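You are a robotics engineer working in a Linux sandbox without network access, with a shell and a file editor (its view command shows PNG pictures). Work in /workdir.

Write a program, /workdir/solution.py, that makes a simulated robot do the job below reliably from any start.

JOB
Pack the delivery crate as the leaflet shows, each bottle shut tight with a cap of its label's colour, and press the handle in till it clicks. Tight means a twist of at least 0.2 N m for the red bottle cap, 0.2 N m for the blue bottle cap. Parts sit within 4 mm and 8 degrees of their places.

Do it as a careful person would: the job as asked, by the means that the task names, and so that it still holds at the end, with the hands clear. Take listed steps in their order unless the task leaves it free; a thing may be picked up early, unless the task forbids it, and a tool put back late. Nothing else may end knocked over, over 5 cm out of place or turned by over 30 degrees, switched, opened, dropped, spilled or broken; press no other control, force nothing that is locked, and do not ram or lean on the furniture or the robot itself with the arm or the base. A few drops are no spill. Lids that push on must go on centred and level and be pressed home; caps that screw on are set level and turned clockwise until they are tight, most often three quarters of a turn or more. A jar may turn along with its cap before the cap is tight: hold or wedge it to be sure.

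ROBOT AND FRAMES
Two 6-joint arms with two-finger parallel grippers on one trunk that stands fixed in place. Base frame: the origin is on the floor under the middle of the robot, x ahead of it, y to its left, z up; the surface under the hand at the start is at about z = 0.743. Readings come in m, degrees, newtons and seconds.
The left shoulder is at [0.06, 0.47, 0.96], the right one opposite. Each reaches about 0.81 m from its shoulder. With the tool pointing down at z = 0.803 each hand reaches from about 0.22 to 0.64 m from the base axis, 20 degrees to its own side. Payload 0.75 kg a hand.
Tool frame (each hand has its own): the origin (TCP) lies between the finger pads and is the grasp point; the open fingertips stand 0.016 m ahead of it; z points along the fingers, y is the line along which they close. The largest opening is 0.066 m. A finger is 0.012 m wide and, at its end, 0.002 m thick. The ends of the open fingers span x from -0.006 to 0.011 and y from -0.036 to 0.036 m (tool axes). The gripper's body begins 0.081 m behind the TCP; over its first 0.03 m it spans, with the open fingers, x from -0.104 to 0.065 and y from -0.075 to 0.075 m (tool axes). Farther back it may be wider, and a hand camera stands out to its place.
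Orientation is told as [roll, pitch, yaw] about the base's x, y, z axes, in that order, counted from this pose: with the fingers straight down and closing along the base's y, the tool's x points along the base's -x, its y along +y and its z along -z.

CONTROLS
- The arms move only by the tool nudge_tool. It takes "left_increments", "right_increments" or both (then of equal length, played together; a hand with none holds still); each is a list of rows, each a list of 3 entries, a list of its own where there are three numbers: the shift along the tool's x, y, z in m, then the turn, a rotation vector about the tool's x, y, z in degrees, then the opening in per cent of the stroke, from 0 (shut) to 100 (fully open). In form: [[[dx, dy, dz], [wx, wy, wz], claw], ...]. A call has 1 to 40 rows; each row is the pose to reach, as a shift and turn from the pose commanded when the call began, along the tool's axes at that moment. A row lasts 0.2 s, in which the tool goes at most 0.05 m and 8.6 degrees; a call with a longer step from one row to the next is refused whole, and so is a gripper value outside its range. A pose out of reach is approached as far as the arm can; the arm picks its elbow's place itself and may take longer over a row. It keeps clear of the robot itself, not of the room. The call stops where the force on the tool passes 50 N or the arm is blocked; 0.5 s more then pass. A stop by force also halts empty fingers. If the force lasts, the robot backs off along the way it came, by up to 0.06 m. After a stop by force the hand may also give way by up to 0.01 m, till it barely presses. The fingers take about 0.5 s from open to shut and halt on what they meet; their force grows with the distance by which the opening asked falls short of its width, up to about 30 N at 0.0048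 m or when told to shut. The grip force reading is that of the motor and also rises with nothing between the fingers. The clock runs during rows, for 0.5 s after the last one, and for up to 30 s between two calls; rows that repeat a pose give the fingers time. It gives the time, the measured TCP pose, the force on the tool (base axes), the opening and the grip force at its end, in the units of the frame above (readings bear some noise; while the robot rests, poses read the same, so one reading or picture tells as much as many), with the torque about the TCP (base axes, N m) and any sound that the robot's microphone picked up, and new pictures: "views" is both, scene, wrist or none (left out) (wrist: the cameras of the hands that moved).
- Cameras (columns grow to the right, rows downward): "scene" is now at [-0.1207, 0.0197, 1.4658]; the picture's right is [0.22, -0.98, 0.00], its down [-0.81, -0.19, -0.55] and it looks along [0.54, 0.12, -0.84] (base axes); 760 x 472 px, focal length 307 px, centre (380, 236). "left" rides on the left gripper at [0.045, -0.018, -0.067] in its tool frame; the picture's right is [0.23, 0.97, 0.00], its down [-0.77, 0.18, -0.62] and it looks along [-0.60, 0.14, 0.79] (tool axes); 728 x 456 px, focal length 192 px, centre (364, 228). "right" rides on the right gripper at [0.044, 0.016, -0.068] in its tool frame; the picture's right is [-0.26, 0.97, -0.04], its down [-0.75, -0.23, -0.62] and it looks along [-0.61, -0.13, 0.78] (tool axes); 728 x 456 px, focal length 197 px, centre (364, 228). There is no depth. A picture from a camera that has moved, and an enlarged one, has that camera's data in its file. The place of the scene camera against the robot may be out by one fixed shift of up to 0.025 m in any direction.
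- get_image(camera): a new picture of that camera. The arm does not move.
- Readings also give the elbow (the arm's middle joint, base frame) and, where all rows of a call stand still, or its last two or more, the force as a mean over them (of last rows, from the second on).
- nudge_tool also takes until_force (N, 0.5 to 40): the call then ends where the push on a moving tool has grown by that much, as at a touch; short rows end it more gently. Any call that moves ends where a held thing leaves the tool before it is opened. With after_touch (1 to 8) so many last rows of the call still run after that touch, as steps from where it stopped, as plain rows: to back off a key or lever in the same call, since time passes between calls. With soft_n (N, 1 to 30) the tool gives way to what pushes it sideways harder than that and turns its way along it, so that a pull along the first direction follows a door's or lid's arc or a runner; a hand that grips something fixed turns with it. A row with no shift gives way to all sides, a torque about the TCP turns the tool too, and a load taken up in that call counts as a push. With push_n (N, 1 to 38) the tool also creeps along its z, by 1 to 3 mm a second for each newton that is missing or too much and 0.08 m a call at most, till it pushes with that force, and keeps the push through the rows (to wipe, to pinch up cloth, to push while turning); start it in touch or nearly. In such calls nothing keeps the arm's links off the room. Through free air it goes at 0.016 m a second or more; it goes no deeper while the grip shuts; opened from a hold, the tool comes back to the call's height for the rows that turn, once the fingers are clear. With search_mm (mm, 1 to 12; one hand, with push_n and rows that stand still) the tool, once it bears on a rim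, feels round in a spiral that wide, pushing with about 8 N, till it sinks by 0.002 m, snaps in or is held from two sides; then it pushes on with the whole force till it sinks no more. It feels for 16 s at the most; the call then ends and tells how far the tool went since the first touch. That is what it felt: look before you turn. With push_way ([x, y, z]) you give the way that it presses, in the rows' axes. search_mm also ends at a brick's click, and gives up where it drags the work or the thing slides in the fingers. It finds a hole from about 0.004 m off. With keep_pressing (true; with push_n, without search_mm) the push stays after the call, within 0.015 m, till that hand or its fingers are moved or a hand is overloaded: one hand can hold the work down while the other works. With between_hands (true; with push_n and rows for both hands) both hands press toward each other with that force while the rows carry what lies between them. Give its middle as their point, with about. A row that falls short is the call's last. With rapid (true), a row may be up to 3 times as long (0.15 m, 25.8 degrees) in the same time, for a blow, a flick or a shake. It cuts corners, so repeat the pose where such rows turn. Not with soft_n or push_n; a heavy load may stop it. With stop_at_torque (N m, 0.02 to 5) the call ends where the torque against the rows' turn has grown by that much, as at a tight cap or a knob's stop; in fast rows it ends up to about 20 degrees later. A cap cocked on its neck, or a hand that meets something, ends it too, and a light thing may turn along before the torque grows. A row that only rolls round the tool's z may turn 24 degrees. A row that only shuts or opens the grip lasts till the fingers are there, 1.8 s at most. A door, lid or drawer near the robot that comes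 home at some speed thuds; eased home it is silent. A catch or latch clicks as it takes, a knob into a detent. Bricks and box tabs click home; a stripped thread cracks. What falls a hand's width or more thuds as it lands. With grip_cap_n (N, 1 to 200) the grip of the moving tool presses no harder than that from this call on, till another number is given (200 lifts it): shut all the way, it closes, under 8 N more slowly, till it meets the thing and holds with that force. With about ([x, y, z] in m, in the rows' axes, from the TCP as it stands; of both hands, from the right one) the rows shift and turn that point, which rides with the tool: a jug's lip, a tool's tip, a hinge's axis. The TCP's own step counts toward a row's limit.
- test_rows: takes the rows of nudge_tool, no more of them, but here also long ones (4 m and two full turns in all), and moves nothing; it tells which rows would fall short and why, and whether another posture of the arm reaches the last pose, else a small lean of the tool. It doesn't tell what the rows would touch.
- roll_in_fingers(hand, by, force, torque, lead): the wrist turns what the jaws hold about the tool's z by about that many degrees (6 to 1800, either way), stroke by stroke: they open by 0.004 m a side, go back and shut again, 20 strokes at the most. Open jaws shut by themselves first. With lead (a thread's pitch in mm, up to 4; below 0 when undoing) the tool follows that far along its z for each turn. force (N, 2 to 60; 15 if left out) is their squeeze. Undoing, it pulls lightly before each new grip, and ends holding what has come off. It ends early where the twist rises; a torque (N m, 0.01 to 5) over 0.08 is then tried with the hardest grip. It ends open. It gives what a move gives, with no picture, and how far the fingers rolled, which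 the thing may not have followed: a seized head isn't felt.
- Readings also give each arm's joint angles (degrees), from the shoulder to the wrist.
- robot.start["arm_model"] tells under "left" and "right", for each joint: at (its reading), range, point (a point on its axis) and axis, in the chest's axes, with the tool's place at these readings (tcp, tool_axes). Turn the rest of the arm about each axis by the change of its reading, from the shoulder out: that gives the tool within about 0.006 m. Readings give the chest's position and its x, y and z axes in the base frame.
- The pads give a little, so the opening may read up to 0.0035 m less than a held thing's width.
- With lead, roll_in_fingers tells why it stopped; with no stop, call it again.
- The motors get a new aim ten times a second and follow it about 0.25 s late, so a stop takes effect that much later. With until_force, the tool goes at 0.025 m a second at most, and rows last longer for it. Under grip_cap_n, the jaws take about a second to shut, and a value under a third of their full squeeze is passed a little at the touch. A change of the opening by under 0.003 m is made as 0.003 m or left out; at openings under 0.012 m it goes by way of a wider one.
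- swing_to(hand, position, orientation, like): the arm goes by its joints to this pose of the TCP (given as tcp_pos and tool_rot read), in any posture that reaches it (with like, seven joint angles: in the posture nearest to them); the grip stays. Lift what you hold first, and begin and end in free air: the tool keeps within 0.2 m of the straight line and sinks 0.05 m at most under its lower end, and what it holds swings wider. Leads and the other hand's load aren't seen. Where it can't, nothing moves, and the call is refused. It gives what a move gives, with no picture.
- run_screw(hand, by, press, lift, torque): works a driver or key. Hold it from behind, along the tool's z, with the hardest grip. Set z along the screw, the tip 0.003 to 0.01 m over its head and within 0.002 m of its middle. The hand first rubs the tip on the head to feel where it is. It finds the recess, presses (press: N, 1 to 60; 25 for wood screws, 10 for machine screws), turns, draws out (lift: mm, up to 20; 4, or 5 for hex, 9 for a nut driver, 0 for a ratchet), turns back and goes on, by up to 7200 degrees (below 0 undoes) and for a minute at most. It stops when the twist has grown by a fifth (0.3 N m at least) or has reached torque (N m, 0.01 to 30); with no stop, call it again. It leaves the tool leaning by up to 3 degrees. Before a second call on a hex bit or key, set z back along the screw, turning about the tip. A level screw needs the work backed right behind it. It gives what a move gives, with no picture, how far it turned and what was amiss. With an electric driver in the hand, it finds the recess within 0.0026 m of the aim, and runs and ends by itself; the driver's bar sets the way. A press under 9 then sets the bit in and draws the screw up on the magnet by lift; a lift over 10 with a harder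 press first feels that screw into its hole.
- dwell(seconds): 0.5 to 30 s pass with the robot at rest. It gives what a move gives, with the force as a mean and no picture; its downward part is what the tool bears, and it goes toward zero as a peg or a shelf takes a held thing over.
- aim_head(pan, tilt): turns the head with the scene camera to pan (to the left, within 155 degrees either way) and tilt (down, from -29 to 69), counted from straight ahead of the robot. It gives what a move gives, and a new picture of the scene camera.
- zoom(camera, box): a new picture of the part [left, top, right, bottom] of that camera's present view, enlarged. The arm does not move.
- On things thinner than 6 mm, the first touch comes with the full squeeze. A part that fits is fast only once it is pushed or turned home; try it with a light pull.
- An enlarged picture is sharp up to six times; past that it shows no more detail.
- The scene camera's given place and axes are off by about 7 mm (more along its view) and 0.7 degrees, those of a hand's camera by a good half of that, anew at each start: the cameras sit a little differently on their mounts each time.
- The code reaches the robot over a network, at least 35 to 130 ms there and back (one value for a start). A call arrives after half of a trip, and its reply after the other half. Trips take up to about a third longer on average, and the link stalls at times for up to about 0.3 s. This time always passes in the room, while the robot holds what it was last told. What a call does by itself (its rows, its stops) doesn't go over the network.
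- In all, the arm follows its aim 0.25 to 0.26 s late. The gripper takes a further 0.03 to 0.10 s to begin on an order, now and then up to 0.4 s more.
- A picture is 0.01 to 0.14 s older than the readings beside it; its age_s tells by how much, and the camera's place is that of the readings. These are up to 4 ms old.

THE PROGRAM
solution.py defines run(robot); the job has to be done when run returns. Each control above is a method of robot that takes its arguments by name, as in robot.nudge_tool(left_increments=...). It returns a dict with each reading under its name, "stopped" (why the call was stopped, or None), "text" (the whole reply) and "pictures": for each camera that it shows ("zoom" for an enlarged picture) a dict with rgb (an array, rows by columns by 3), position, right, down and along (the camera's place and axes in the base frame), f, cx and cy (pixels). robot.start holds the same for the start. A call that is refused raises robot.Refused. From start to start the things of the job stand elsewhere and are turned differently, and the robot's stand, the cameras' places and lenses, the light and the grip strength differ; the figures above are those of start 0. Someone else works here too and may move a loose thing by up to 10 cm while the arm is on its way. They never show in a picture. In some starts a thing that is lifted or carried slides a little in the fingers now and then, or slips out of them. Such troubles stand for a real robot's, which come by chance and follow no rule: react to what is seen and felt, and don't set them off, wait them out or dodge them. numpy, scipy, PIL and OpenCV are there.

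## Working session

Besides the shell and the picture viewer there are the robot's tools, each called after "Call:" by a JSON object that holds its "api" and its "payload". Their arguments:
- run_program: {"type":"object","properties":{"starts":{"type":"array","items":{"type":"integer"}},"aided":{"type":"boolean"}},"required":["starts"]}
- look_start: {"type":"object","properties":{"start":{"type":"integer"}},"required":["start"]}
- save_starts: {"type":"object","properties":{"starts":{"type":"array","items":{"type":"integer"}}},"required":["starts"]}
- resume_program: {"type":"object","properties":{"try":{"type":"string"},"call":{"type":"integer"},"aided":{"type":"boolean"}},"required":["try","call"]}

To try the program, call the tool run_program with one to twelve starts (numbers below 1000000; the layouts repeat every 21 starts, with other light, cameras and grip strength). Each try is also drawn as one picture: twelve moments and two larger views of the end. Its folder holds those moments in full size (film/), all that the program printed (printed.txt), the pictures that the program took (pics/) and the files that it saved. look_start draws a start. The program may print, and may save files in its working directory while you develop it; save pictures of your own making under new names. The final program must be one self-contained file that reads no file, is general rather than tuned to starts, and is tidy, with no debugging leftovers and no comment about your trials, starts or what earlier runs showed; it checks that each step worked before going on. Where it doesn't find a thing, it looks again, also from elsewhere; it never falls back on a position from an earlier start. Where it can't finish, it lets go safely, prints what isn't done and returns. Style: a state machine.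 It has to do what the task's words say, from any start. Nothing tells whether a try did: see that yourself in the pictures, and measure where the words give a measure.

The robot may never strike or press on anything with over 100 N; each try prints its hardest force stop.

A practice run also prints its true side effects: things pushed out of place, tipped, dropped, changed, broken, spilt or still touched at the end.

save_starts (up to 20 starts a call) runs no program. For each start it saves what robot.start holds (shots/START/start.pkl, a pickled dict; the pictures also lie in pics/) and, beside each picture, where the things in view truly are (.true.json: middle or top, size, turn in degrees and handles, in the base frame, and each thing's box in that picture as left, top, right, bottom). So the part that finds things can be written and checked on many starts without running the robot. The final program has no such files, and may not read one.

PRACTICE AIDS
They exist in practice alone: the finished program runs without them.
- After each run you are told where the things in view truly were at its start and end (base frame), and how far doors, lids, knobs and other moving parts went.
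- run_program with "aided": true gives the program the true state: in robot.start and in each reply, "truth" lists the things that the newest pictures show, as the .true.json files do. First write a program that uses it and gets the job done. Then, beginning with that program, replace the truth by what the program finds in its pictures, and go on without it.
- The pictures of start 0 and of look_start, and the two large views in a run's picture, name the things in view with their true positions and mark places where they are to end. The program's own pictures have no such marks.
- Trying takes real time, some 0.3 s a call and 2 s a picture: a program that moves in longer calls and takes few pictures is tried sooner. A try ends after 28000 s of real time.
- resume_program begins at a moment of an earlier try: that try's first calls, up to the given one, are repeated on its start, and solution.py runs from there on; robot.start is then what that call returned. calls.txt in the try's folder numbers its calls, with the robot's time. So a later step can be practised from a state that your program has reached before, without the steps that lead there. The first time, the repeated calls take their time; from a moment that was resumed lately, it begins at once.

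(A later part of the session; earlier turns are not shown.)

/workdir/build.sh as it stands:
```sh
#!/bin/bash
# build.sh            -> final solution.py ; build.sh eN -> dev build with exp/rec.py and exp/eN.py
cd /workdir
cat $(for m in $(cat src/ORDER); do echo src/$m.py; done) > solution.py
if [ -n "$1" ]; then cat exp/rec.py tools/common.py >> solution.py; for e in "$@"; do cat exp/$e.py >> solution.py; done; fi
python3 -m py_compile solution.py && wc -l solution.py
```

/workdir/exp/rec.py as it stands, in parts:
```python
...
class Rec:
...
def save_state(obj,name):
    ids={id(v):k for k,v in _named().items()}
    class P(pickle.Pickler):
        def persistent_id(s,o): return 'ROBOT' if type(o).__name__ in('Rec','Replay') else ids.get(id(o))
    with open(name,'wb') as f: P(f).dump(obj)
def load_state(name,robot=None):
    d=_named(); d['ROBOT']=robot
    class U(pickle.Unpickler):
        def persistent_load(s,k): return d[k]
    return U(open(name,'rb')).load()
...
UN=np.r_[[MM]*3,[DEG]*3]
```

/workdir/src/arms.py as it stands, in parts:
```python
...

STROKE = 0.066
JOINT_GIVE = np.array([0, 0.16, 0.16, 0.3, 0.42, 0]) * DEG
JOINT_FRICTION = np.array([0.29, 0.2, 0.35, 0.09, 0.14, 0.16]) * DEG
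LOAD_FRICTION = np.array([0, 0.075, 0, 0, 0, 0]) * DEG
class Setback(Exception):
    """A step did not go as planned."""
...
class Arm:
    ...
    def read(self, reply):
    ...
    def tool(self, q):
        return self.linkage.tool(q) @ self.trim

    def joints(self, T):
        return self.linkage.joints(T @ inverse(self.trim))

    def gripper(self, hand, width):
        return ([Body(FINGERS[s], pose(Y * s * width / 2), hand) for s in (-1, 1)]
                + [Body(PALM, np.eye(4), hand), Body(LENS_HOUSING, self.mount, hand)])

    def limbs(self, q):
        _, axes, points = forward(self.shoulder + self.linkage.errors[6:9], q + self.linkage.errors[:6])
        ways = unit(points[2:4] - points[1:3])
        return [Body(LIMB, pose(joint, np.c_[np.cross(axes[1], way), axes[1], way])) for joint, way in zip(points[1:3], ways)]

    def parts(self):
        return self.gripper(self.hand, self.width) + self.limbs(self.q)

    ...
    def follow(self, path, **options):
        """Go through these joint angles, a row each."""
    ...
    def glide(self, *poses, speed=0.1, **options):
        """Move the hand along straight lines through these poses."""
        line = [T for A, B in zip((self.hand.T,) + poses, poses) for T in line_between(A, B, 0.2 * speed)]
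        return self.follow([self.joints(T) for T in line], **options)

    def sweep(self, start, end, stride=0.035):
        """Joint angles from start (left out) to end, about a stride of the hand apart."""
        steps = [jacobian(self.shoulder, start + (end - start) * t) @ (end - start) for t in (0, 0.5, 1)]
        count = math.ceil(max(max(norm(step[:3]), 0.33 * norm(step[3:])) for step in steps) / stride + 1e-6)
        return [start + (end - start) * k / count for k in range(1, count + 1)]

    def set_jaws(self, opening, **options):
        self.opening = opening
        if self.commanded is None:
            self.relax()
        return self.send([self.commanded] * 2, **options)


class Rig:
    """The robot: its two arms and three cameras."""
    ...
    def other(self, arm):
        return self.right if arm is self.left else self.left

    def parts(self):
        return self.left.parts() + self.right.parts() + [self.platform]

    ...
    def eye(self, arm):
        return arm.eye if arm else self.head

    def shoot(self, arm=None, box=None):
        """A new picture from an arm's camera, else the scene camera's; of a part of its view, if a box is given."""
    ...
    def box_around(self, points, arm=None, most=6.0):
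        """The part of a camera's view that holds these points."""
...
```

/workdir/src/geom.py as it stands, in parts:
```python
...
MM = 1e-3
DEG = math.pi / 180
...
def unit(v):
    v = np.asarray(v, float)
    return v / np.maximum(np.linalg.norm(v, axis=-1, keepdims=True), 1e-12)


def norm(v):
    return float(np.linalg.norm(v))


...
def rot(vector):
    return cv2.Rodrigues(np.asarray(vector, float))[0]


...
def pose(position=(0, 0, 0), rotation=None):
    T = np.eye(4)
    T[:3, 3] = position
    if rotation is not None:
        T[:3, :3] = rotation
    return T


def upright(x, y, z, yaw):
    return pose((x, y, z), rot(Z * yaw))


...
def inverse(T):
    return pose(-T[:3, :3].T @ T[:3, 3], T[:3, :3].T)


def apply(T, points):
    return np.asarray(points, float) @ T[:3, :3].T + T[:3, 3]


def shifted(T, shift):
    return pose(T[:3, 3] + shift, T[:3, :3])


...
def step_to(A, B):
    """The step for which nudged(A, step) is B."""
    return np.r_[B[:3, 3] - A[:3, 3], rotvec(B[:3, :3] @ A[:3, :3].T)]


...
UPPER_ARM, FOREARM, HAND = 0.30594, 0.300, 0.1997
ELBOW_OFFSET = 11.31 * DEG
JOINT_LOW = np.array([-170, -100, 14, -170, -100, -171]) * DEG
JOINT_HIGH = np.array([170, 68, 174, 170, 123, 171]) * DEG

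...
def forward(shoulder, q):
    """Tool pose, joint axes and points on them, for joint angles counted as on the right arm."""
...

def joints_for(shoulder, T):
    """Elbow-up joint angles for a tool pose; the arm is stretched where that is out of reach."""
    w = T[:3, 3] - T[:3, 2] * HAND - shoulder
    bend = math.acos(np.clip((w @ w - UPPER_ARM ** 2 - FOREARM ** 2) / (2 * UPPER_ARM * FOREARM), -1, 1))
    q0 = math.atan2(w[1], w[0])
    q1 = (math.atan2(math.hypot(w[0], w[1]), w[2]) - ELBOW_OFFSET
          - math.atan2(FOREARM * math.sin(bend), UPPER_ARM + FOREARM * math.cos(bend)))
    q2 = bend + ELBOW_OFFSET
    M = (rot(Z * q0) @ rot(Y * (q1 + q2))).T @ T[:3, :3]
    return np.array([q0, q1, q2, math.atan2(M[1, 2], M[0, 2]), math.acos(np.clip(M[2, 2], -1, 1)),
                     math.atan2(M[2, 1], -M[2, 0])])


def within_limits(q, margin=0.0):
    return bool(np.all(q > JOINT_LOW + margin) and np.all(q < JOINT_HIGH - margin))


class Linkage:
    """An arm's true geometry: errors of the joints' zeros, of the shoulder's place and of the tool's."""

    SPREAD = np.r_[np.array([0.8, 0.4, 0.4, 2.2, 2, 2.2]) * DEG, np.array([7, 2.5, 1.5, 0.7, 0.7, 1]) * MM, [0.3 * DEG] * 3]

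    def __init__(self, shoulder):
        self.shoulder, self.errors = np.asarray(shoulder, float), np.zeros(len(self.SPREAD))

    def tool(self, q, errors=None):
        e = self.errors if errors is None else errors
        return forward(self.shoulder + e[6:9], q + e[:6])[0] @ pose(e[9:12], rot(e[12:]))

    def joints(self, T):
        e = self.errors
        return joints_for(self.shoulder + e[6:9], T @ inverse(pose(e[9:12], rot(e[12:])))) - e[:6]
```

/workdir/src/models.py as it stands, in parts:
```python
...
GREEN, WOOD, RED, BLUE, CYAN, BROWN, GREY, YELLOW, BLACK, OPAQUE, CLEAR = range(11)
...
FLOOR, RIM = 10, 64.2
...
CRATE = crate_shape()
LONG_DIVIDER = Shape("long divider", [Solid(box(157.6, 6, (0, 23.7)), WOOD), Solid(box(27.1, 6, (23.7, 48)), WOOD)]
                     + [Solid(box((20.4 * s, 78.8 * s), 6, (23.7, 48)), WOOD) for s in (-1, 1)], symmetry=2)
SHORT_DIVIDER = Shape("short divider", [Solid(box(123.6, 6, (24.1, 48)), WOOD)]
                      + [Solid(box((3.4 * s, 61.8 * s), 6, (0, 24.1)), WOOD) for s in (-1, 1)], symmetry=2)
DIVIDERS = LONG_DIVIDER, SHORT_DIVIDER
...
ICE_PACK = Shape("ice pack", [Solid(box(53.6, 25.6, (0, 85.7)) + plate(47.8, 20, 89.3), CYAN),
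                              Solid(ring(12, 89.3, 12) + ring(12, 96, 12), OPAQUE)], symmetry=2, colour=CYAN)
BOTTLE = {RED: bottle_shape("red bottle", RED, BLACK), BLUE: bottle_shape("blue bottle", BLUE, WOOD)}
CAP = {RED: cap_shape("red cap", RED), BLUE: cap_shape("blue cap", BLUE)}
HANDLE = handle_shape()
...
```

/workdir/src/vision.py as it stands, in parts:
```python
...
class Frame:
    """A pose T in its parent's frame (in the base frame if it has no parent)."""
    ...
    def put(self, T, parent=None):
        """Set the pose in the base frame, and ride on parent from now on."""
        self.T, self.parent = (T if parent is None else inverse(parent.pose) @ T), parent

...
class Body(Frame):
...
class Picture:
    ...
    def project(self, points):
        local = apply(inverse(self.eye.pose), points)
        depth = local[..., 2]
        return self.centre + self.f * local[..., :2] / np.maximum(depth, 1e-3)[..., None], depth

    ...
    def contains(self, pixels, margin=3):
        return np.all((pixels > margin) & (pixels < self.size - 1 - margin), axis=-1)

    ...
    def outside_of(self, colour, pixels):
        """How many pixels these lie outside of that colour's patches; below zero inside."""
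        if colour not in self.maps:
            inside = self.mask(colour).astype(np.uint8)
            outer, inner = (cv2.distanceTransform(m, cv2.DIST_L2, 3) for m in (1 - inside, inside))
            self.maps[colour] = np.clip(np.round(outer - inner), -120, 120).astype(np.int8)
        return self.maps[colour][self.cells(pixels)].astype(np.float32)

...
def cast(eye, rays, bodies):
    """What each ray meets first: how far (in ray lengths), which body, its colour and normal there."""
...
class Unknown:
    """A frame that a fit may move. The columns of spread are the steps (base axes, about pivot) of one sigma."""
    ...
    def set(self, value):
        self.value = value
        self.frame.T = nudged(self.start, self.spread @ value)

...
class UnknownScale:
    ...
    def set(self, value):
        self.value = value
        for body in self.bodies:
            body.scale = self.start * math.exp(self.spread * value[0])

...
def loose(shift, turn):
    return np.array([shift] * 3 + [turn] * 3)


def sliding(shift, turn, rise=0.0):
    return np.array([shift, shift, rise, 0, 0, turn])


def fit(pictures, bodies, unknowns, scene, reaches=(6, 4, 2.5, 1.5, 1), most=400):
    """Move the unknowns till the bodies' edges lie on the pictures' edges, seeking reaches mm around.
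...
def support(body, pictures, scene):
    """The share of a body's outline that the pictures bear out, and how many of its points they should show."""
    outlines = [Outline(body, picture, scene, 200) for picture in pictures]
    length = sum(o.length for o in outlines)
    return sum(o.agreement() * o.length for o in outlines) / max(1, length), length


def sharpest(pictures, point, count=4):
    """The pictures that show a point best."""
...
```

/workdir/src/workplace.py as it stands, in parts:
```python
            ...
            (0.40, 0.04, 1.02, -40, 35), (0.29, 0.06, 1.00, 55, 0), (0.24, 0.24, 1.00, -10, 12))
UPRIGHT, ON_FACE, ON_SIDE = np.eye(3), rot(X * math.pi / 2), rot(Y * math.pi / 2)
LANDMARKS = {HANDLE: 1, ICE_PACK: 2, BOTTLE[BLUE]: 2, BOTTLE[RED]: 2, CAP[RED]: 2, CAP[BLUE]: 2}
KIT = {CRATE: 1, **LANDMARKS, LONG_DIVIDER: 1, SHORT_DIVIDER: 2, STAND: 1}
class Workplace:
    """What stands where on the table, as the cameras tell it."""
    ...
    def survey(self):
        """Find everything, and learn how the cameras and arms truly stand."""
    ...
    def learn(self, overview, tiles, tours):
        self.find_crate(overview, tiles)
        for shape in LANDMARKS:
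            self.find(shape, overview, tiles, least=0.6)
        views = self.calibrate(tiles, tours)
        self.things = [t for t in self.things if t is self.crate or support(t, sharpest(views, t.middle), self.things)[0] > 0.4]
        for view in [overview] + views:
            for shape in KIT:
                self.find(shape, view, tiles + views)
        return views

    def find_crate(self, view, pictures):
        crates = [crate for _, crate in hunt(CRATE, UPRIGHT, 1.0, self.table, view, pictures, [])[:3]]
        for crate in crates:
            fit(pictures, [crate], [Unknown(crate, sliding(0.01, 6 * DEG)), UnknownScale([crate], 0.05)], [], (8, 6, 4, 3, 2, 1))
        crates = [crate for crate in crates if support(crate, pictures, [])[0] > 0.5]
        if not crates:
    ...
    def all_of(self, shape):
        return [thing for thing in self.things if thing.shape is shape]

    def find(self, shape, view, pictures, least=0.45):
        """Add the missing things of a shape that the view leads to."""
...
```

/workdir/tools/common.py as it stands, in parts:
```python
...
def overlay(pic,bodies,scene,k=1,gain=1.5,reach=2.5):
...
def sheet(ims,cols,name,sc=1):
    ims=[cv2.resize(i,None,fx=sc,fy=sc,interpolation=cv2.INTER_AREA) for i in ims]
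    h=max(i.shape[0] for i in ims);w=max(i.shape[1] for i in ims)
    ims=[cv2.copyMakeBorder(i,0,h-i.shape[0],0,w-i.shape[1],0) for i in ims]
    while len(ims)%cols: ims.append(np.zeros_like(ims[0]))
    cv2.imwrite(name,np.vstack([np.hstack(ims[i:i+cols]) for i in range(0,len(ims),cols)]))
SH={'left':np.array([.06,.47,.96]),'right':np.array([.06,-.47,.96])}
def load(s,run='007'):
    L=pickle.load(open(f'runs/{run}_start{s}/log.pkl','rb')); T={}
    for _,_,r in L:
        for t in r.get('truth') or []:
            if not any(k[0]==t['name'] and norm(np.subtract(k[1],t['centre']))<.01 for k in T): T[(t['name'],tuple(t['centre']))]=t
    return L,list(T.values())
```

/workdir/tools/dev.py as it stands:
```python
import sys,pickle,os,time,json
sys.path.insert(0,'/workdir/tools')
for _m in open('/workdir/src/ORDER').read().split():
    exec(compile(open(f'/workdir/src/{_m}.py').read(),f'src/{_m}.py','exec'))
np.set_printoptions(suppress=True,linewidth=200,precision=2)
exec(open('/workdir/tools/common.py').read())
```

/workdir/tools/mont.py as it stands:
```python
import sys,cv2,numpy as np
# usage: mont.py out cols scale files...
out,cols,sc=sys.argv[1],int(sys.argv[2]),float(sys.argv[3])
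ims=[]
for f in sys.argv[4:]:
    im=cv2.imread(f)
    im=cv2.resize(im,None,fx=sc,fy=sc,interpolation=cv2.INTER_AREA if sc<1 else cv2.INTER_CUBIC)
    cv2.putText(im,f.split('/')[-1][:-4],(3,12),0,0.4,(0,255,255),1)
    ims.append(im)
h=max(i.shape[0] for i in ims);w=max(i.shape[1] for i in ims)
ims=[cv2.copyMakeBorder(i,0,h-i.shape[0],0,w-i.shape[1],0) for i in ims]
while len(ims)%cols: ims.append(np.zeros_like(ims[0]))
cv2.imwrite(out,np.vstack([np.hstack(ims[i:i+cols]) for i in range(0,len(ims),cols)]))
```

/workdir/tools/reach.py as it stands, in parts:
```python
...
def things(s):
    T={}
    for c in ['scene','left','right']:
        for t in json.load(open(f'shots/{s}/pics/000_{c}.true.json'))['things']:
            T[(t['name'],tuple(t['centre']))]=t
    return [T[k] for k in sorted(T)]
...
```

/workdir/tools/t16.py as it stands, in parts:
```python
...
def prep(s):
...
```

```bash
cd /workdir && python3 - <<'E'
s=open('/workdir/src/geom.py').read()
old=s[s.index('def joints_for('):s.index('class Linkage')]
new='''def joints_for(shoulder, T):
    """Elbow-up joint angles for one or many tool poses; the arm is stretched where they are out of reach."""
    x, y, z = np.moveaxis(T[..., :3, 3] - T[..., :3, 2] * HAND - shoulder, -1, 0)
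    bend = np.arccos(np.clip((x * x + y * y + z * z - UPPER_ARM ** 2 - FOREARM ** 2) / (2 * UPPER_ARM * FOREARM), -1, 1))
    heading = np.arctan2(y, x)
    slope = np.arctan2(np.hypot(x, y), z) + np.arctan2(UPPER_ARM * np.sin(bend), FOREARM + UPPER_ARM * np.cos(bend))

    def turned(u, v, angle):
        cos, sin = np.cos(angle)[..., None], np.sin(angle)[..., None]
        return cos * u + sin * v, cos * v - sin * u

    ahead, side = turned(T[..., 0, :3], T[..., 1, :3], heading)
    along, across = turned(T[..., 2, :3], ahead, slope)
    return np.stack([heading, slope - bend - ELBOW_OFFSET, bend + ELBOW_OFFSET, np.arctan2(side[..., 2], across[..., 2]),
                     np.arccos(np.clip(along[..., 2], -1, 1)), np.arctan2(along[..., 1], -along[..., 0])], axis=-1)


'''
s=s.replace(old,new)
s=s.replace('''JOINT_LOW = np.array([-170, -100, 14, -170, -100, -171]) * DEG
JOINT_HIGH = np.array([170, 68, 174, 170, 123, 171]) * DEG''','''JOINT_LOW = np.array([-110, -60, 25, -130, 12, -168]) * DEG
JOINT_HIGH = np.array([110, 68, 170, 130, 122, 168]) * DEG''')
open('/workdir/src/geom.py','w').write(s)
s=open('/workdir/src/workplace.py').read()
s=s.replace('''                self.find(shape, view, tiles + views)
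        return views
''','''                self.find(shape, view, tiles + views)
        for thing in [thing for thing in self.things if thing.shape in DIVIDERS]:
            self.things.remove(thing)
            self.find(thing.shape, overview, tiles + views, support(thing, sharpest(tiles + views, thing.middle), self.things)[0])
            self.things += [thing] * (KIT[thing.shape] - len(self.all_of(thing.shape)))
        self.map_ground([overview] + views)
        return views
''')
s=s.replace('''UPRIGHT, ON_FACE''','''GROUND_GRID = np.stack(np.meshgrid(np.arange(0, 96), np.arange(-75, 76), indexing="ij"), axis=-1) * 0.01
UPRIGHT, ON_FACE''',1)
s+='''
    def map_ground(self, views):
        """Note how high the strange things reach: those that hide the table and are no part of the kit."""
        def sights(places, height):
            points = np.c_[places, np.full(len(places), self.table.T[2, 3] + height)]
            green, strange = np.zeros((2, len(points)), int)
            for view in views:
                eye, (pixels, depth) = view.eye.pose[:3, 3], view.project(points)
                rows = np.flatnonzero(view.contains(pixels) & (depth > 0.05) & (unit(points - eye)[:, 2] < -0.3))
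                rows = rows[cast(eye, points[rows] - eye, self.things + view.robot_parts)[1] < 0]
                off_green = view.outside_of(GREEN, pixels[rows])
                green[rows] += off_green < -1
                strange[rows] += off_green > 1
            return green, strange

        places = GROUND_GRID.reshape(-1, 2)
        green, strange = sights(places, 0)
        covered, heights = np.flatnonzero(strange > 4 * green), np.zeros(len(places))
        for height in np.arange(0.015, 0.3, 0.015):
            heights[covered] = height
            green, strange = sights(places[covered], height)
            covered = covered[strange >= 6 * green]
        self.ground = ndimage.grey_opening(heights.reshape(GROUND_GRID.shape[:2]), 3)
'''
open('/workdir/src/workplace.py','w').write(s)
E
cat >> tools/dev.py <<'E'
exec(open('/workdir/exp/rec.py').read())
def read_log(run):
    f=open(f'/workdir/runs/{run}/log.pkl','rb'); L=[]
    while True:
        try: L.append(pickle.load(f))
        except (EOFError,pickle.UnpicklingError): return L
def fat(r):
    r=dict(r)
    if r.get('pictures'): r['pictures']={k:{**v,'rgb':cv2.imdecode(v['rgb'],1)} for k,v in r['pictures'].items()}
    return r
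class Diverged(BaseException): pass
class Replay:
    class Refused(Exception): pass
    def __init__(s,run,n=0): s.L=read_log(run); s.n=n; s.start=s.last=fat(s.L[0][2]); s.truth=s.start.get('truth'); s.t0=time.time()
    def __getattr__(s,n):
        def f(**k):
            s.n+=1
            if s.n>=len(s.L) or s.L[s.n][0]!=n: raise Diverged((s.n,n))
            r=fat(s.L[s.n][2])
            if 'refused' in r: raise s.Refused(r['refused'])
            if r.get('truth'): s.truth=r['truth']
            if 'time' in r: s.last=r
            return r
        return f
E
cat > tools/t18.py <<'E'
from t16 import *
def two(s):
    w,B,W,tiles,tours=prep(s); views=w.learn(W,tiles,tours)
    g=cv2.applyColorMap((w.ground/.3*255).astype(np.uint8),cv2.COLORMAP_JET)[::-1,::-1]; g=cv2.resize(g,None,fx=4,fy=4,interpolation=0)
    for b in w.things:
        for p in b.skin: g[int((.955-p[0])*400),int((.755-p[1])*400)]=255
    ims=[g]
    for p in [W,min(views,key=lambda v:v.eye.pose[0,3]+.3*v.eye.pose[0,2])]:
        im=np.clip((p.rgb/p.level)**.6*170,0,255).astype(np.uint8)[...,::-1].copy()
        for z in (.80,.84):
            px,d=p.project([[.17,y,z] for y in np.arange(-.58,.58,.01)])
            for q in px[(d>0)&p.contains(px)].astype(int): cv2.circle(im,tuple(q),1,(0,255,0) if z>.82 else (0,0,255),-1)
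        ims.append(cv2.resize(im,None,fx=.8,fy=.8))
    return ims
if __name__=='__main__': sheet(sum(Pool(2).map(two,[int(a) for a in sys.argv[2:]]),[]),3,sys.argv[1])
E
export OMP_NUM_THREADS=1 OPENBLAS_NUM_THREADS=1; python3 - <<'E'
import sys; sys.path.insert(0,'/workdir/tools')
from dev import *
q=np.array([.3,.2,1.2,.5,1.,-2.]); print(joints_for(SH['left'],forward(SH['left'],q)[0])-q)
E
python3 tools/t18.py tmp/d4.png 13 19
```

```text
[-0. -0.  0.  0.  0.  0.]
```

View /workdir/tmp/d4.png

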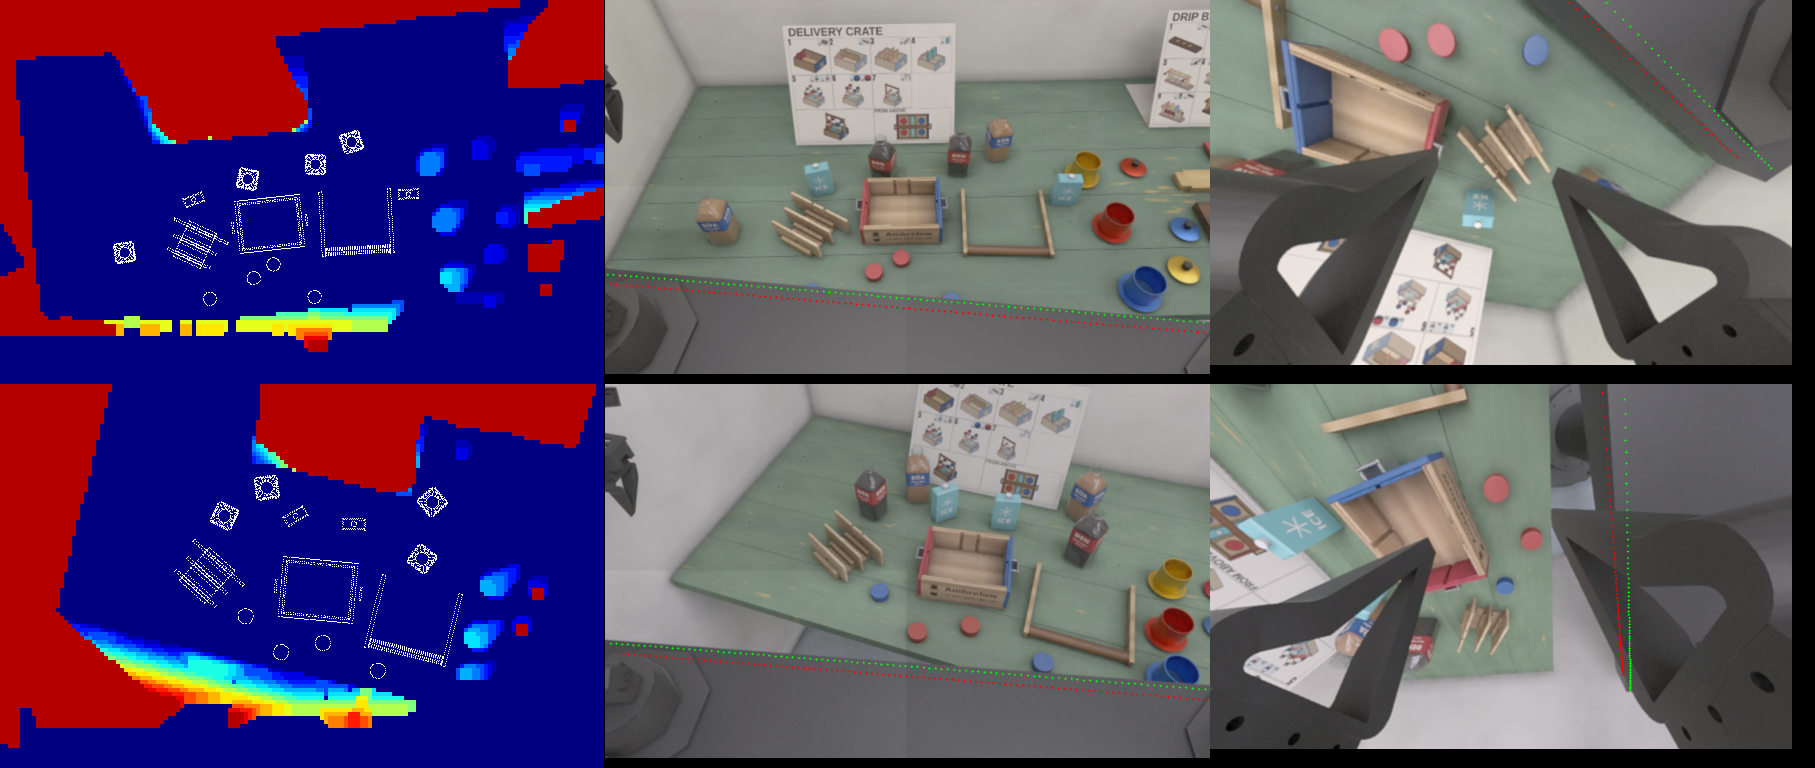

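```bash
cd /workdir && python3 - <<'E'
s=open('/workdir/src/workplace.py').read()
s=s.replace('''        covered, heights = np.flatnonzero(strange > 4 * green), np.zeros(len(places))
''','''        self.top = ndimage.binary_fill_holes(ndimage.binary_opening(green.reshape(GROUND_GRID.shape[:2]) > 0))
        beyond_edge = self.top.cumsum(0).ravel() > 0
        covered = np.flatnonzero((strange > 4 * green) & (beyond_edge | (np.abs(places[:, 1]) > 0.58)))
        heights = np.zeros(len(places))
''').replace('covered[strange >= 6 * green]','covered[strange > 6 * green]').replace('heights.reshape(GROUND_GRID.shape[:2])','heights.reshape(self.top.shape)')
s+='''
    def above_ground(self, points):
        cells = np.round((points[..., :2] - GROUND_GRID[0, 0]) / 0.01).astype(int).clip(0, np.array(self.ground.shape) - 1)
        return points[..., 2] - self.table.T[2, 3] - self.ground[cells[..., 0], cells[..., 1]]

    def clearance(self, movers, obstacles, far=0.02):
        """The least gap between some bodies and the obstacles or the ground."""
        gaps = [self.above_ground(mover.skin).min() for mover in movers]
        middles, radii = np.array([o.middle for o in obstacles]), np.array([o.radius for o in obstacles])
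        for mover in movers if min(gaps) > 0 else ():
            near = np.linalg.norm(middles - mover.middle, axis=1) < radii + mover.radius + far
            gaps += [mover.gap(obstacle, far) for obstacle in itertools.compress(obstacles, near)]
        return min(gaps + [far])

    def obstacles(self, arm, *ignored):
        things = [thing for thing in self.things if thing is not arm.load and thing not in ignored]
        return things + self.rig.other(arm).parts() + [self.rig.platform]

    def look(self, arm, *things):
        """Pictures from the hand's camera, and from the scene camera enlarged on these things."""
        points = np.vstack([thing.point(thing.shape.corners) + 0.02 * way for thing in things for way in (X, -X, Y, -Y)])
        return [self.rig.shoot(arm), self.rig.shoot(box=self.rig.box_around(points))]

    def correct(self, arm, pictures, freedoms, reaches=(4, 2, 1, 1)):
        """Fit the hand and some things, each with its spread, to the pictures; the things around them hold the hand's pose."""
        unknowns = [Unknown(arm.hand, loose(1 * MM, 0.3 * DEG))]
        for thing, spread in freedoms.items():
            if thing is arm.load:
                unknowns.append(Unknown(thing, np.kron(np.eye(2), arm.hand.T[:3, :3]) * spread, apply(arm.hand.T, PAD)))
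            else:
                unknowns.append(Unknown(thing, spread, thing.middle))
        others = sorted(set(self.things) - set(freedoms), key=lambda thing: norm(thing.middle - arm.hand.T[:3, 3]))[:4]
        unknowns += [Unknown(thing, sliding(1 * MM, 1 * DEG)) for thing in others]
        fit(pictures, list(freedoms) + others, unknowns, self.things, reaches, 250)
        arm.trim = inverse(arm.linkage.tool(arm.q)) @ arm.hand.T
'''
open('/workdir/src/workplace.py','w').write(s)
s=open('/workdir/src/arms.py').read()
s=s.replace('''STROKE = 0.066
''','''STROKE = 0.066
PAD = 8 * MM * Z
''')
open('/workdir/src/arms.py','w').write(s)
E
cat > src/planner.py <<'E'


# ---------------------------------------------------------------- planning

def level_ways(count):
    return [rot(Z * k * math.pi / count)[:, 0] for k in range(count)]


# Where the pads may take each shape: the point between them (mm), the way they close, and the width there (mm).
PINCHES = {LONG_DIVIDER: [((0, 0, 34), Y, 6)],
           SHORT_DIVIDER: [((22 * s, 0, 35), Y, 6) for s in (-1, 1)],
           ICE_PACK: [((0, 0, 73), Y, 25.6), ((0, 0, 73), X, 53.6)],
           HANDLE: [((0, 0, 161.3), rot(X * angle * DEG) @ Z, 19.7) for angle in (-20, -10, 0, 10, 20, 90)],
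           CRATE: [((0, 64.2 * s, 52), Y, 11.4) for s in (-1, 1)] + [((81.3 * s, 35 * t, 52), X, 11.1) for s in (-1, 1) for t in (-1, 1)],
           **{shape: [((0, 0, 126), way, 30) for way in level_ways(12)] for shape in BOTTLE.values()},
           **{shape: [((0, 0, 11), way, 35.4) for way in level_ways(12)] for shape in CAP.values()}}
STANDOFF = 0.05


@dataclass
class Carry:
    """How an arm takes a thing (grip is the hand's pose in its frame) and where it brings it."""
    arm: Arm
    thing: Body
    grip: np.ndarray
    width: float
    opening: float
    goal: Frame
    cost: float


def grips_for(thing):
    """The hand's possible poses in a thing's frame, and the thing's width for each."""
    grips, widths = [], []
    for (point, way, width), sign in itertools.product(PINCHES[thing.shape], (-1, 1)):
        first = np.cross(way, X) if thing.shape is HANDLE else -Z
        for angle in range(0, 360, 180 if thing.shape is HANDLE else 10):
            along = rot(way * angle * DEG) @ first
            axes = np.c_[np.cross(sign * way, along), sign * way, along]
            grips.append(pose(np.multiply(point, MM * thing.scale) - axes @ PAD, axes))
            widths.append(width * MM * thing.scale)
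    return np.array(grips), np.array(widths)


def strain(arm, poses, *rises):
    """What it costs an arm to hold these poses, and so much above them; without bound where it cannot."""
    worst = 0
    for rise in rises:
        q = arm.joints(pose(Z * rise) @ poses)
        room = np.minimum(q - JOINT_LOW, JOINT_HIGH - q)
        cost = np.exp(-np.abs(room) / (12 * DEG)).sum(-1) + 0.2 * q[..., 3] ** 2 + 0.03 * q[..., 5] ** 2
        worst = np.maximum(worst, np.where(room.min(-1) > 0, cost, np.inf))
    return worst + 1.5 * (1 + poses[..., 2, 2])


def backed_off(T, distance):
    return T @ pose(-Z * distance)


def crowding(gap):
    return math.inf if gap < 0.5 * MM else 1.5 * math.exp(-gap / (4 * MM))


class Planner:
    """Chooses arms, grips and ways through the air."""

    def __init__(self, place):
        self.place = place

    def hand_gap(self, arm, T, opening, thing, others=()):
        """The gap around an open hand that comes up to T to take or leave a thing."""
        obstacles, gap = self.place.obstacles(arm, thing) + list(others), math.inf
        for distance in (0, 0.02, STANDOFF):
            if gap > 0:
                gap = min(gap, self.place.clearance(arm.gripper(Frame(backed_off(T, distance)), opening), obstacles))
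        return gap

    def taking(self, arm, thing, grip, width):
        """The cost of the crowding around a grip, and the opening to come with."""
        T = thing.pose @ grip
        if min(thing.gap(part) for part in arm.gripper(Frame(T), width + 4 * MM)) < 1 * MM or width > STROKE - 6 * MM:
            return math.inf, STROKE
        best = math.inf, STROKE
        for play in (0.024, 0.014, 0.008):
            opening = min(width + play, STROKE)
            if crowding((opening - width) / 2) < best[0]:
                best = min(best, (crowding(self.hand_gap(arm, T, opening, thing)) + crowding((opening - width) / 2), opening))
        return best

    def reaching(self, arm, poses, *rises):
        """The strain of these poses; without bound where the hand would be in the table."""
        corners = np.vstack([part.point(part.shape.corners) for part in arm.gripper(Frame(np.eye(4)), 0.03)])
        lowest = (poses[..., 2, :3] @ corners[ConvexHull(corners).vertices].T).min(-1) + poses[..., 2, 3]
        return np.where(lowest > self.place.table.T[2, 3], strain(arm, poses, *rises), np.inf)

    def carry(self, thing, goals, depth, extra_costs=0.0):
        """The best way to bring a thing down by depth into one of the goal frames, or None."""
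        arms, (grips, widths) = self.place.rig.arms, grips_for(thing)
        ends = np.array([goal.pose for goal in goals])
        costs = np.full((len(arms), len(grips), len(goals)), np.inf)
        for a, arm in enumerate(arms):
            first = self.reaching(arm, thing.pose @ grips, 0, 0.03)
            rows = np.isfinite(first)
            costs[a, rows] = first[rows, None] + self.reaching(arm, ends @ grips[rows, None], 0, depth + 0.01) + extra_costs
        takings, best, tried = {}, None, 0
        for a, g, k in zip(*np.unravel_index(np.argsort(costs, axis=None), costs.shape)):
            if costs[a, g, k] >= (best.cost if best else math.inf) or tried + len(takings) > (60 if best else 400):
                break
            if (a, g) not in takings:
                takings[a, g] = self.taking(arms[a], thing, grips[g], widths[g])
            cost = costs[a, g, k] + takings[a, g][0]
            if cost < (best.cost if best else math.inf):
                tried += 1
                cost += crowding(self.hand_gap(arms[a], ends[k] @ grips[g], widths[g] + 0.008, thing))
                if cost < (best.cost if best else math.inf):
                    best = Carry(arms[a], thing, grips[g], widths[g], takings[a, g][1], goals[k], cost)
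        return best

    def gap_at(self, arm, q, obstacles):
        hand = Frame(arm.tool(q))
        movers = arm.gripper(hand, max(arm.width, arm.opening)) + arm.limbs(q)[1:]
        if arm.load:
            movers.append(Body(arm.load.shape, arm.load.T, hand, arm.load.scale))
        return self.place.clearance(movers, obstacles)

    def route(self, arm, end):
        """Joint angles that lead the arm through free air to those of end, no higher than needed."""
        def raised(q, level, retreat):
            T = arm.tool(q)
            inward = unit((arm.shoulder - T[:3, 3]) * (1, 1, 0))
            return arm.joints(shifted(T, Z * max(0, level - T[2, 3]) + inward * retreat)).clip(JOINT_LOW, JOINT_HIGH)

        obstacles, checked = self.place.obstacles(arm), {}
        ends = [(arm.tool(q)[:3, 3], self.gap_at(arm, q, obstacles)) for q in (arm.q, end)]

        def is_free(q):
            wanted = min(gap - 1.5 * MM + 0.08 * norm(arm.tool(q)[:3, 3] - point) for point, gap in ends)
            return self.gap_at(arm, q, obstacles) >= min(wanted, 0.01)

        def leg_is_free(a, b):
            key = tuple(np.r_[a, b].round(4))
            if key not in checked:
                steps = arm.sweep(a, b, 0.012)
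                checked[key] = all(is_free(q) for k in (2, 0, 1, 3) for q in steps[k::4])
            return checked[key]

        lowest = min(point[2] for point, _ in ends)
        for retreat, level in itertools.product((0, 0.1), np.arange(lowest, max(1.1, lowest + 0.1), 0.02)):
            corners = [arm.q, raised(arm.q, level, 0), raised(arm.q, level, retreat),
                       raised(end, level, retreat), raised(end, level, 0), end]
            legs = [(a, b) for a, b in zip(corners, corners[1:]) if np.abs(a - b).max() > 1e-4]
            if all(leg_is_free(a, b) for a, b in legs):
                return [q for a, b in legs for q in arm.sweep(a, b) + [b]] or [end]
        raise Setback(f"the {arm.side} arm has no free way")
E
echo "geom models vision arms workplace planner" > src/ORDER
cat > exp/e8.py <<'E'
def run(robot):
    R=Rec(robot); rig=Rig(R); w=Workplace(rig)
    for a in rig.arms: a.follow(a.sweep(a.q,a.home))
    w.survey(); print(R.n,R.last['time'],len(w.things),w.crate.scale,time.time()-R.t0)
    save_state(w,'w.pkl')
E
./build.sh e8
```

```text
1409 solution.py
```

Call:
{"api": "run_program", "payload": {"starts": [3,12], "aided": true}}

```text
start 3: the program ran to its end; ended at 52 s after 39 calls; force stops 0; side effects: none; picture: runs/013_start3/film.png
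truly, at the start (base frame, m): long divider middle [0.355, 0.293, 0.77], turned 79.0 degrees; short divider middle [0.316, 0.301, 0.77], turned 79.0 degrees; ice pack middle [0.47, 0.313, 0.787], turned -149.0 degrees; short divider middle [0.278, 0.309, 0.77], turned -101.0 degrees; ice pack middle [0.527, 0.448, 0.787], turned 4.0 degrees; black coffee bottle middle [0.463, -0.052, 0.808], turned -69.0 degrees; black coffee bottle middle [0.615, -0.177, 0.808], turned 80.0 degrees; milk coffee bottle middle [0.309, 0.004, 0.808], turned -90.0 degrees; milk coffee bottle middle [0.595, 0.062, 0.808], turned 12.0 degrees; red bottle cap middle [0.246, -0.008, 0.748], turned -90.0 degrees; red bottle cap middle [0.252, 0.063, 0.748], turned -83.0 degrees; blue bottle cap middle [0.266, 0.194, 0.748], turned -89.0 degrees; blue bottle cap middle [0.406, 0.389, 0.748], turned -165.0 degrees; carrying handle middle [0.312, -0.161, 0.75], turned -92.0 degrees; slotted stand middle [0.316, 0.301, 0.75], turned -101.0 degrees; delivery crate middle [0.46, 0.152, 0.772], turned -43.0 degrees
truly, at the end (base frame, m): long divider middle [0.355, 0.293, 0.77], turned 79.0 degrees; short divider middle [0.316, 0.301, 0.77], turned 79.0 degrees; ice pack middle [0.47, 0.313, 0.787], turned -149.0 degrees; short divider middle [0.278, 0.309, 0.77], turned -101.0 degrees; ice pack middle [0.527, 0.448, 0.787], turned 4.0 degrees; black coffee bottle middle [0.463, -0.052, 0.808], turned -69.0 degrees; black coffee bottle middle [0.615, -0.177, 0.808], turned 80.0 degrees; milk coffee bottle middle [0.309, 0.004, 0.808], turned -90.0 degrees; milk coffee bottle middle [0.595, 0.062, 0.808], turned 12.0 degrees; red bottle cap middle [0.246, -0.008, 0.748], turned -90.0 degrees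; red bottle cap middle [0.252, 0.063, 0.748], turned -83.0 degrees; blue bottle cap middle [0.266, 0.194, 0.748], turned -89.0 degrees; blue bottle cap middle [0.406, 0.389, 0.748], turned -165.0 degrees; carrying handle middle [0.312, -0.161, 0.75], turned -92.0 degrees; gold filter lid middle [0.3, -0.446, 0.754], turned -89.0 degrees; locking peg middle [0.329, -0.513, 0.749], turned -74.0 degrees
39 51.8 16 0.9885036916095125 105.06850337982178

start 12: the program ran to its end; ended at 56 s after 39 calls; force stops 0; side effects: none; picture: runs/013_start12/film.png
truly, at the start (base frame, m): long divider middle [0.374, 0.38, 0.776], turned 111.0 degrees; short divider middle [0.356, 0.368, 0.776], turned 114.0 degrees; ice pack middle [0.632, 0.024, 0.791], turned 63.0 degrees; short divider middle [0.323, 0.353, 0.776], turned 114.0 degrees; ice pack middle [0.475, 0.329, 0.791], turned -61.0 degrees; black coffee bottle middle [0.703, 0.23, 0.811], turned -156.0 degrees; black coffee bottle middle [0.367, 0.205, 0.811], turned 56.0 degrees; milk coffee bottle middle [0.544, 0.431, 0.811], turned -170.0 degrees; milk coffee bottle middle [0.659, -0.115, 0.811], turned -73.0 degrees; red bottle cap middle [0.447, -0.029, 0.755], turned 130.0 degrees; red bottle cap middle [0.404, 0.053, 0.755], turned -4.0 degrees; blue bottle cap middle [0.684, 0.096, 0.755], turned -81.0 degrees; blue bottle cap middle [0.367, 0.002, 0.755], turned -71.0 degrees; carrying handle middle [0.468, -0.17, 0.756], turned -83.0 degrees; delivery crate middle [0.53, 0.194, 0.778], turned -116.0 degrees; slotted stand middle [0.356, 0.368, 0.756], turned -66.0 degrees
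truly, at the end (base frame, m): long divider middle [0.374, 0.38, 0.776], turned 111.0 degrees; short divider middle [0.356, 0.368, 0.776], turned 114.0 degrees; ice pack middle [0.632, 0.024, 0.791], turned 63.0 degrees; short divider middle [0.323, 0.353, 0.776], turned 114.0 degrees; ice pack middle [0.475, 0.329, 0.791], turned -61.0 degrees; black coffee bottle middle [0.703, 0.23, 0.811], turned -156.0 degrees; black coffee bottle middle [0.367, 0.205, 0.811], turned 56.0 degrees; milk coffee bottle middle [0.544, 0.431, 0.811], turned -170.0 degrees; milk coffee bottle middle [0.659, -0.115, 0.811], turned -73.0 degrees; red bottle cap middle [0.447, -0.029, 0.755], turned 130.0 degrees; red bottle cap middle [0.404, 0.053, 0.755], turned -4.0 degrees; blue bottle cap middle [0.684, 0.096, 0.755], turned -81.0 degrees; blue bottle cap middle [0.367, 0.002, 0.755], turned -71.0 degrees; carrying handle middle [0.468, -0.17, 0.756], turned -83.0 degrees; slotted stand middle [0.356, 0.368, 0.756], turned -66.0 degrees; gold filter lid middle [0.455, -0.417, 0.761], turned -114.0 degrees
39 56.0 15 0.9312491584716873 88.17004728317261
```

```bash
cd /workdir && cat >> exp/rec.py <<'E'
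def shots(name,w,pics,bodies=None):
    sheet([overlay(p,bodies or w.things,w.things) for p in pics],len(pics),name+'.png')
def rel(b,T): return step_to(np.eye(4),inverse(T)@b.pose)/UN
E
cat > exp/e9.py <<'E'
HELD=np.r_[4*MM,.7*MM,4*MM,2*DEG,5*DEG,1.5*DEG]
def take(R,w,pl,c,lift=.03):
    a,t=c.arm,c.thing
    a.opening=c.opening; a.trim=np.eye(4)
    a.follow(pl.route(a,a.joints(backed_off(t.pose@c.grip,STANDOFF))))
    P=w.look(a,t); T0=t.pose; w.correct(a,P,{t:sliding(3*MM,3*DEG,1*MM)}); print('look',rel(t,T0),'trim',step_to(np.eye(4),a.trim)/UN,support(t,P,w.things)); shots('a%d'%R.n,w,P)
    G=t.pose@c.grip; a.glide(backed_off(G,.03),G,speed=.05); print('at',rel(a.hand,G))
    r=a.set_jaws(0); print('w',a.width,c.width,r[a.side+'_grasp_force'],rel(a.hand,G))
    t.put(t.pose,a.hand); a.load=t
    a.glide(shifted(a.hand.T,Z*lift),speed=.05); print('w',a.width)
    P=w.look(a,t); T0=t.pose; w.correct(a,P,{t:HELD}); print('held',rel(t,T0),'trim',step_to(np.eye(4),a.trim)/UN,support(t,P,w.things)); shots('a%d'%R.n,w,P)
def hand_for(a,T): return T@inverse(a.load.T)
def run(robot):
    R=Rec(robot); R.n=39; w=load_state('/workdir/runs/013_start3/w.pkl',R); pl=Planner(w); s=w.crate.scale
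    t=w.all_of(LONG_DIVIDER)[0]; t0=time.time()
    c=pl.carry(t,[Frame(upright(0,0,FLOOR*MM*s,k*math.pi),w.crate) for k in (0,1)],.056*s); a=c.arm
    print(c.cost,c.opening,a.joints(t.pose@c.grip)/DEG,a.joints(c.goal.pose@c.grip)/DEG,time.time()-t0)
    take(R,w,pl,c)
    a.follow(pl.route(a,a.joints(hand_for(a,shifted(c.goal.pose,Z*.07)))))
    def see(tag):
        b=rel(t,c.goal.pose); P=w.look(a,t); w.correct(a,P,{t:HELD,w.crate:sliding(2*MM,1*DEG)}); shots('a%d'%R.n,w,P)
        print(R.n,tag,b,'->',rel(t,c.goal.pose),'%.2f'%support(t,P,w.things)[0],a.force)
    for z in (60,58,57,50,45,30,0):
        a.glide(hand_for(a,shifted(c.goal.pose,Z*z*MM*s)),speed=.03); see(z)
        if rel(t,c.goal.pose)[2]>z+6: break
    save_state((w,c),'w.pkl'); print(R.n,time.time()-R.t0)
E
./build.sh e9
export OMP_NUM_THREADS=1 OPENBLAS_NUM_THREADS=1; python3 - <<'E'
import sys; sys.path.insert(0,'/workdir/tools')
from dev import *
w=load_state('runs/013_start12/w.pkl'); print([(t.shape.name,(t.middle/MM).round().tolist()) for t in w.things if t.shape.colour in(WOOD,RED)])
E
```

```text
1433 solution.py
[('crate', [524.0, 197.0, 772.0]), ('handle', [463.0, -168.0, 751.0]), ('red bottle', [698.0, 234.0, 806.0]), ('red cap', [399.0, 56.0, 750.0]), ('red cap', [442.0, -27.0, 750.0]), ('stand', [349.0, 371.0, 751.0]), ('long divider', [367.0, 383.0, 770.0]), ('short divider', [315.0, 355.0, 770.0]), ('short divider', [349.0, 371.0, 770.0])]
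```

Call:
{"api": "resume_program", "payload": {"try": "013_start3", "call": 39, "aided": true}}

```text
start 3: the program ran to its end; ended at 75 s after 30 calls; force stops 0; side effects: crate long is still touched; picture: runs/014_start3/film.png
truly, at the start (base frame, m): long divider middle [0.355, 0.293, 0.77], turned 79.0 degrees; short divider middle [0.316, 0.301, 0.77], turned 79.0 degrees; ice pack middle [0.47, 0.313, 0.787], turned -149.0 degrees; short divider middle [0.278, 0.309, 0.77], turned -101.0 degrees; ice pack middle [0.527, 0.448, 0.787], turned 4.0 degrees; black coffee bottle middle [0.463, -0.052, 0.808], turned -69.0 degrees; black coffee bottle middle [0.615, -0.177, 0.808], turned 80.0 degrees; milk coffee bottle middle [0.309, 0.004, 0.808], turned -90.0 degrees; milk coffee bottle middle [0.595, 0.062, 0.808], turned 12.0 degrees; red bottle cap middle [0.246, -0.008, 0.748], turned -90.0 degrees; red bottle cap middle [0.252, 0.063, 0.748], turned -83.0 degrees; blue bottle cap middle [0.266, 0.194, 0.748], turned -89.0 degrees; blue bottle cap middle [0.406, 0.389, 0.748], turned -165.0 degrees; carrying handle middle [0.312, -0.161, 0.75], turned -92.0 degrees; slotted stand middle [0.316, 0.301, 0.75], turned -101.0 degrees; delivery crate middle [0.46, 0.152, 0.772], turned -43.0 degrees
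truly, at the end (base frame, m): long divider middle [0.462, 0.151, 0.78], turned 137.0 degrees; short divider middle [0.315, 0.302, 0.77], turned 79.0 degrees; ice pack middle [0.47, 0.313, 0.787], turned -149.0 degrees; short divider middle [0.276, 0.309, 0.77], turned -101.0 degrees; ice pack middle [0.527, 0.448, 0.787], turned 4.0 degrees; black coffee bottle middle [0.463, -0.052, 0.808], turned -69.0 degrees; black coffee bottle middle [0.615, -0.177, 0.808], turned 80.0 degrees; milk coffee bottle middle [0.309, 0.004, 0.808], turned -90.0 degrees; milk coffee bottle middle [0.595, 0.062, 0.808], turned 12.0 degrees; red bottle cap middle [0.246, -0.008, 0.748], turned -90.0 degrees; red bottle cap middle [0.252, 0.063, 0.748], turned -83.0 degrees; blue bottle cap middle [0.266, 0.194, 0.748], turned -89.0 degrees; blue bottle cap middle [0.406, 0.389, 0.748], turned -165.0 degrees; carrying handle middle [0.312, -0.161, 0.75], turned -92.0 degrees; delivery crate middle [0.461, 0.152, 0.772], turned -43.0 degrees; slotted stand middle [0.315, 0.302, 0.75], turned -102.0 degrees
0.6562302712089212 0.029931022149657076 [-30.89  19.14 122.1    0.56  39.12  71.63] [-38.67  42.73  76.47   0.49  61.3    5.01] 0.05926942825317383
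look [ 0.19 -0.19 -0.62  0.    0.    0.24] trim [ 1.33 -1.86 -2.31 -0.09 -0.06  0.05] (0.9431427530742301, 493)
at [-0.58 -0.34 -0.62  0.07  0.1   0.43]
w 0.0048 0.005931022149657075 32.7 [-1.06 -0.26 -0.02 -0.13 -0.01  0.23]
w 0.0048
held [ 0.17 -0.33 -0.31 -0.49 -0.47  0.1 ] trim [ 1.59 -1.66 -1.57 -0.15 -0.12  0.06] (0.9008412993624235, 361)
51 60 [ 0.3  -0.29 56.69  0.06  0.01  0.05] -> [ 0.83 -0.35 57.51  0.48  0.54 -0.46] 0.73 [0.6 0.1 1.8]
54 58 [ 1.23  0.61 55.28 -0.13 -0.26 -0.06] -> [ 0.93 -0.01 54.26 -0.12 -0.33 -0.11] 0.75 [-3.7  3.3 -0.3]
57 57 [-2.32  1.14 58.59  0.09  0.57 -0.01] -> [-1.89  1.74 59.19 -0.16  0.42  0.14] 0.69 [ 3.8 -4.6 -1.5]
60 50 [ 0.07 -0.22 49.95 -0.07  0.32  0.04] -> [-0.07 -0.11 50.52 -0.06  0.42  0.01] 0.73 [ 0.4 -0.8  1.1]
63 45 [ 0.35 -0.3  43.8   0.14  0.12  0.01] -> [ 0.65 -0.27 43.52  0.16 -0.01 -0.06] 0.65 [-3.7  3.1 -0.2]
66 30 [-0.8  -0.3  30.14 -0.04  0.09 -0.15] -> [ 1.84  4.54 28.2   7.48 -2.16  1.54] 0.66 [-0.4 -0.7  1. ]
69 0 [-1.04  1.24  2.91  0.22  0.31  0.07] -> [-0.95 -0.41  5.56 -1.33 -0.11 -0.06] 0.67 [0.3 0.5 4.5]
69 31.19848132133484
```

```bash
cd /workdir && ls runs/014_start3; python3 tools/mont.py tmp/d5.png 1 0.9 runs/014_start3/a{42,47,51,69}.png
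```

```text
a42.png
a47.png
a51.png
a54.png
a57.png
a60.png
a63.png
a66.png
a69.png
calls.txt
film
film.png
log.pkl
pics
printed.txt
solution.py
w.pkl
```

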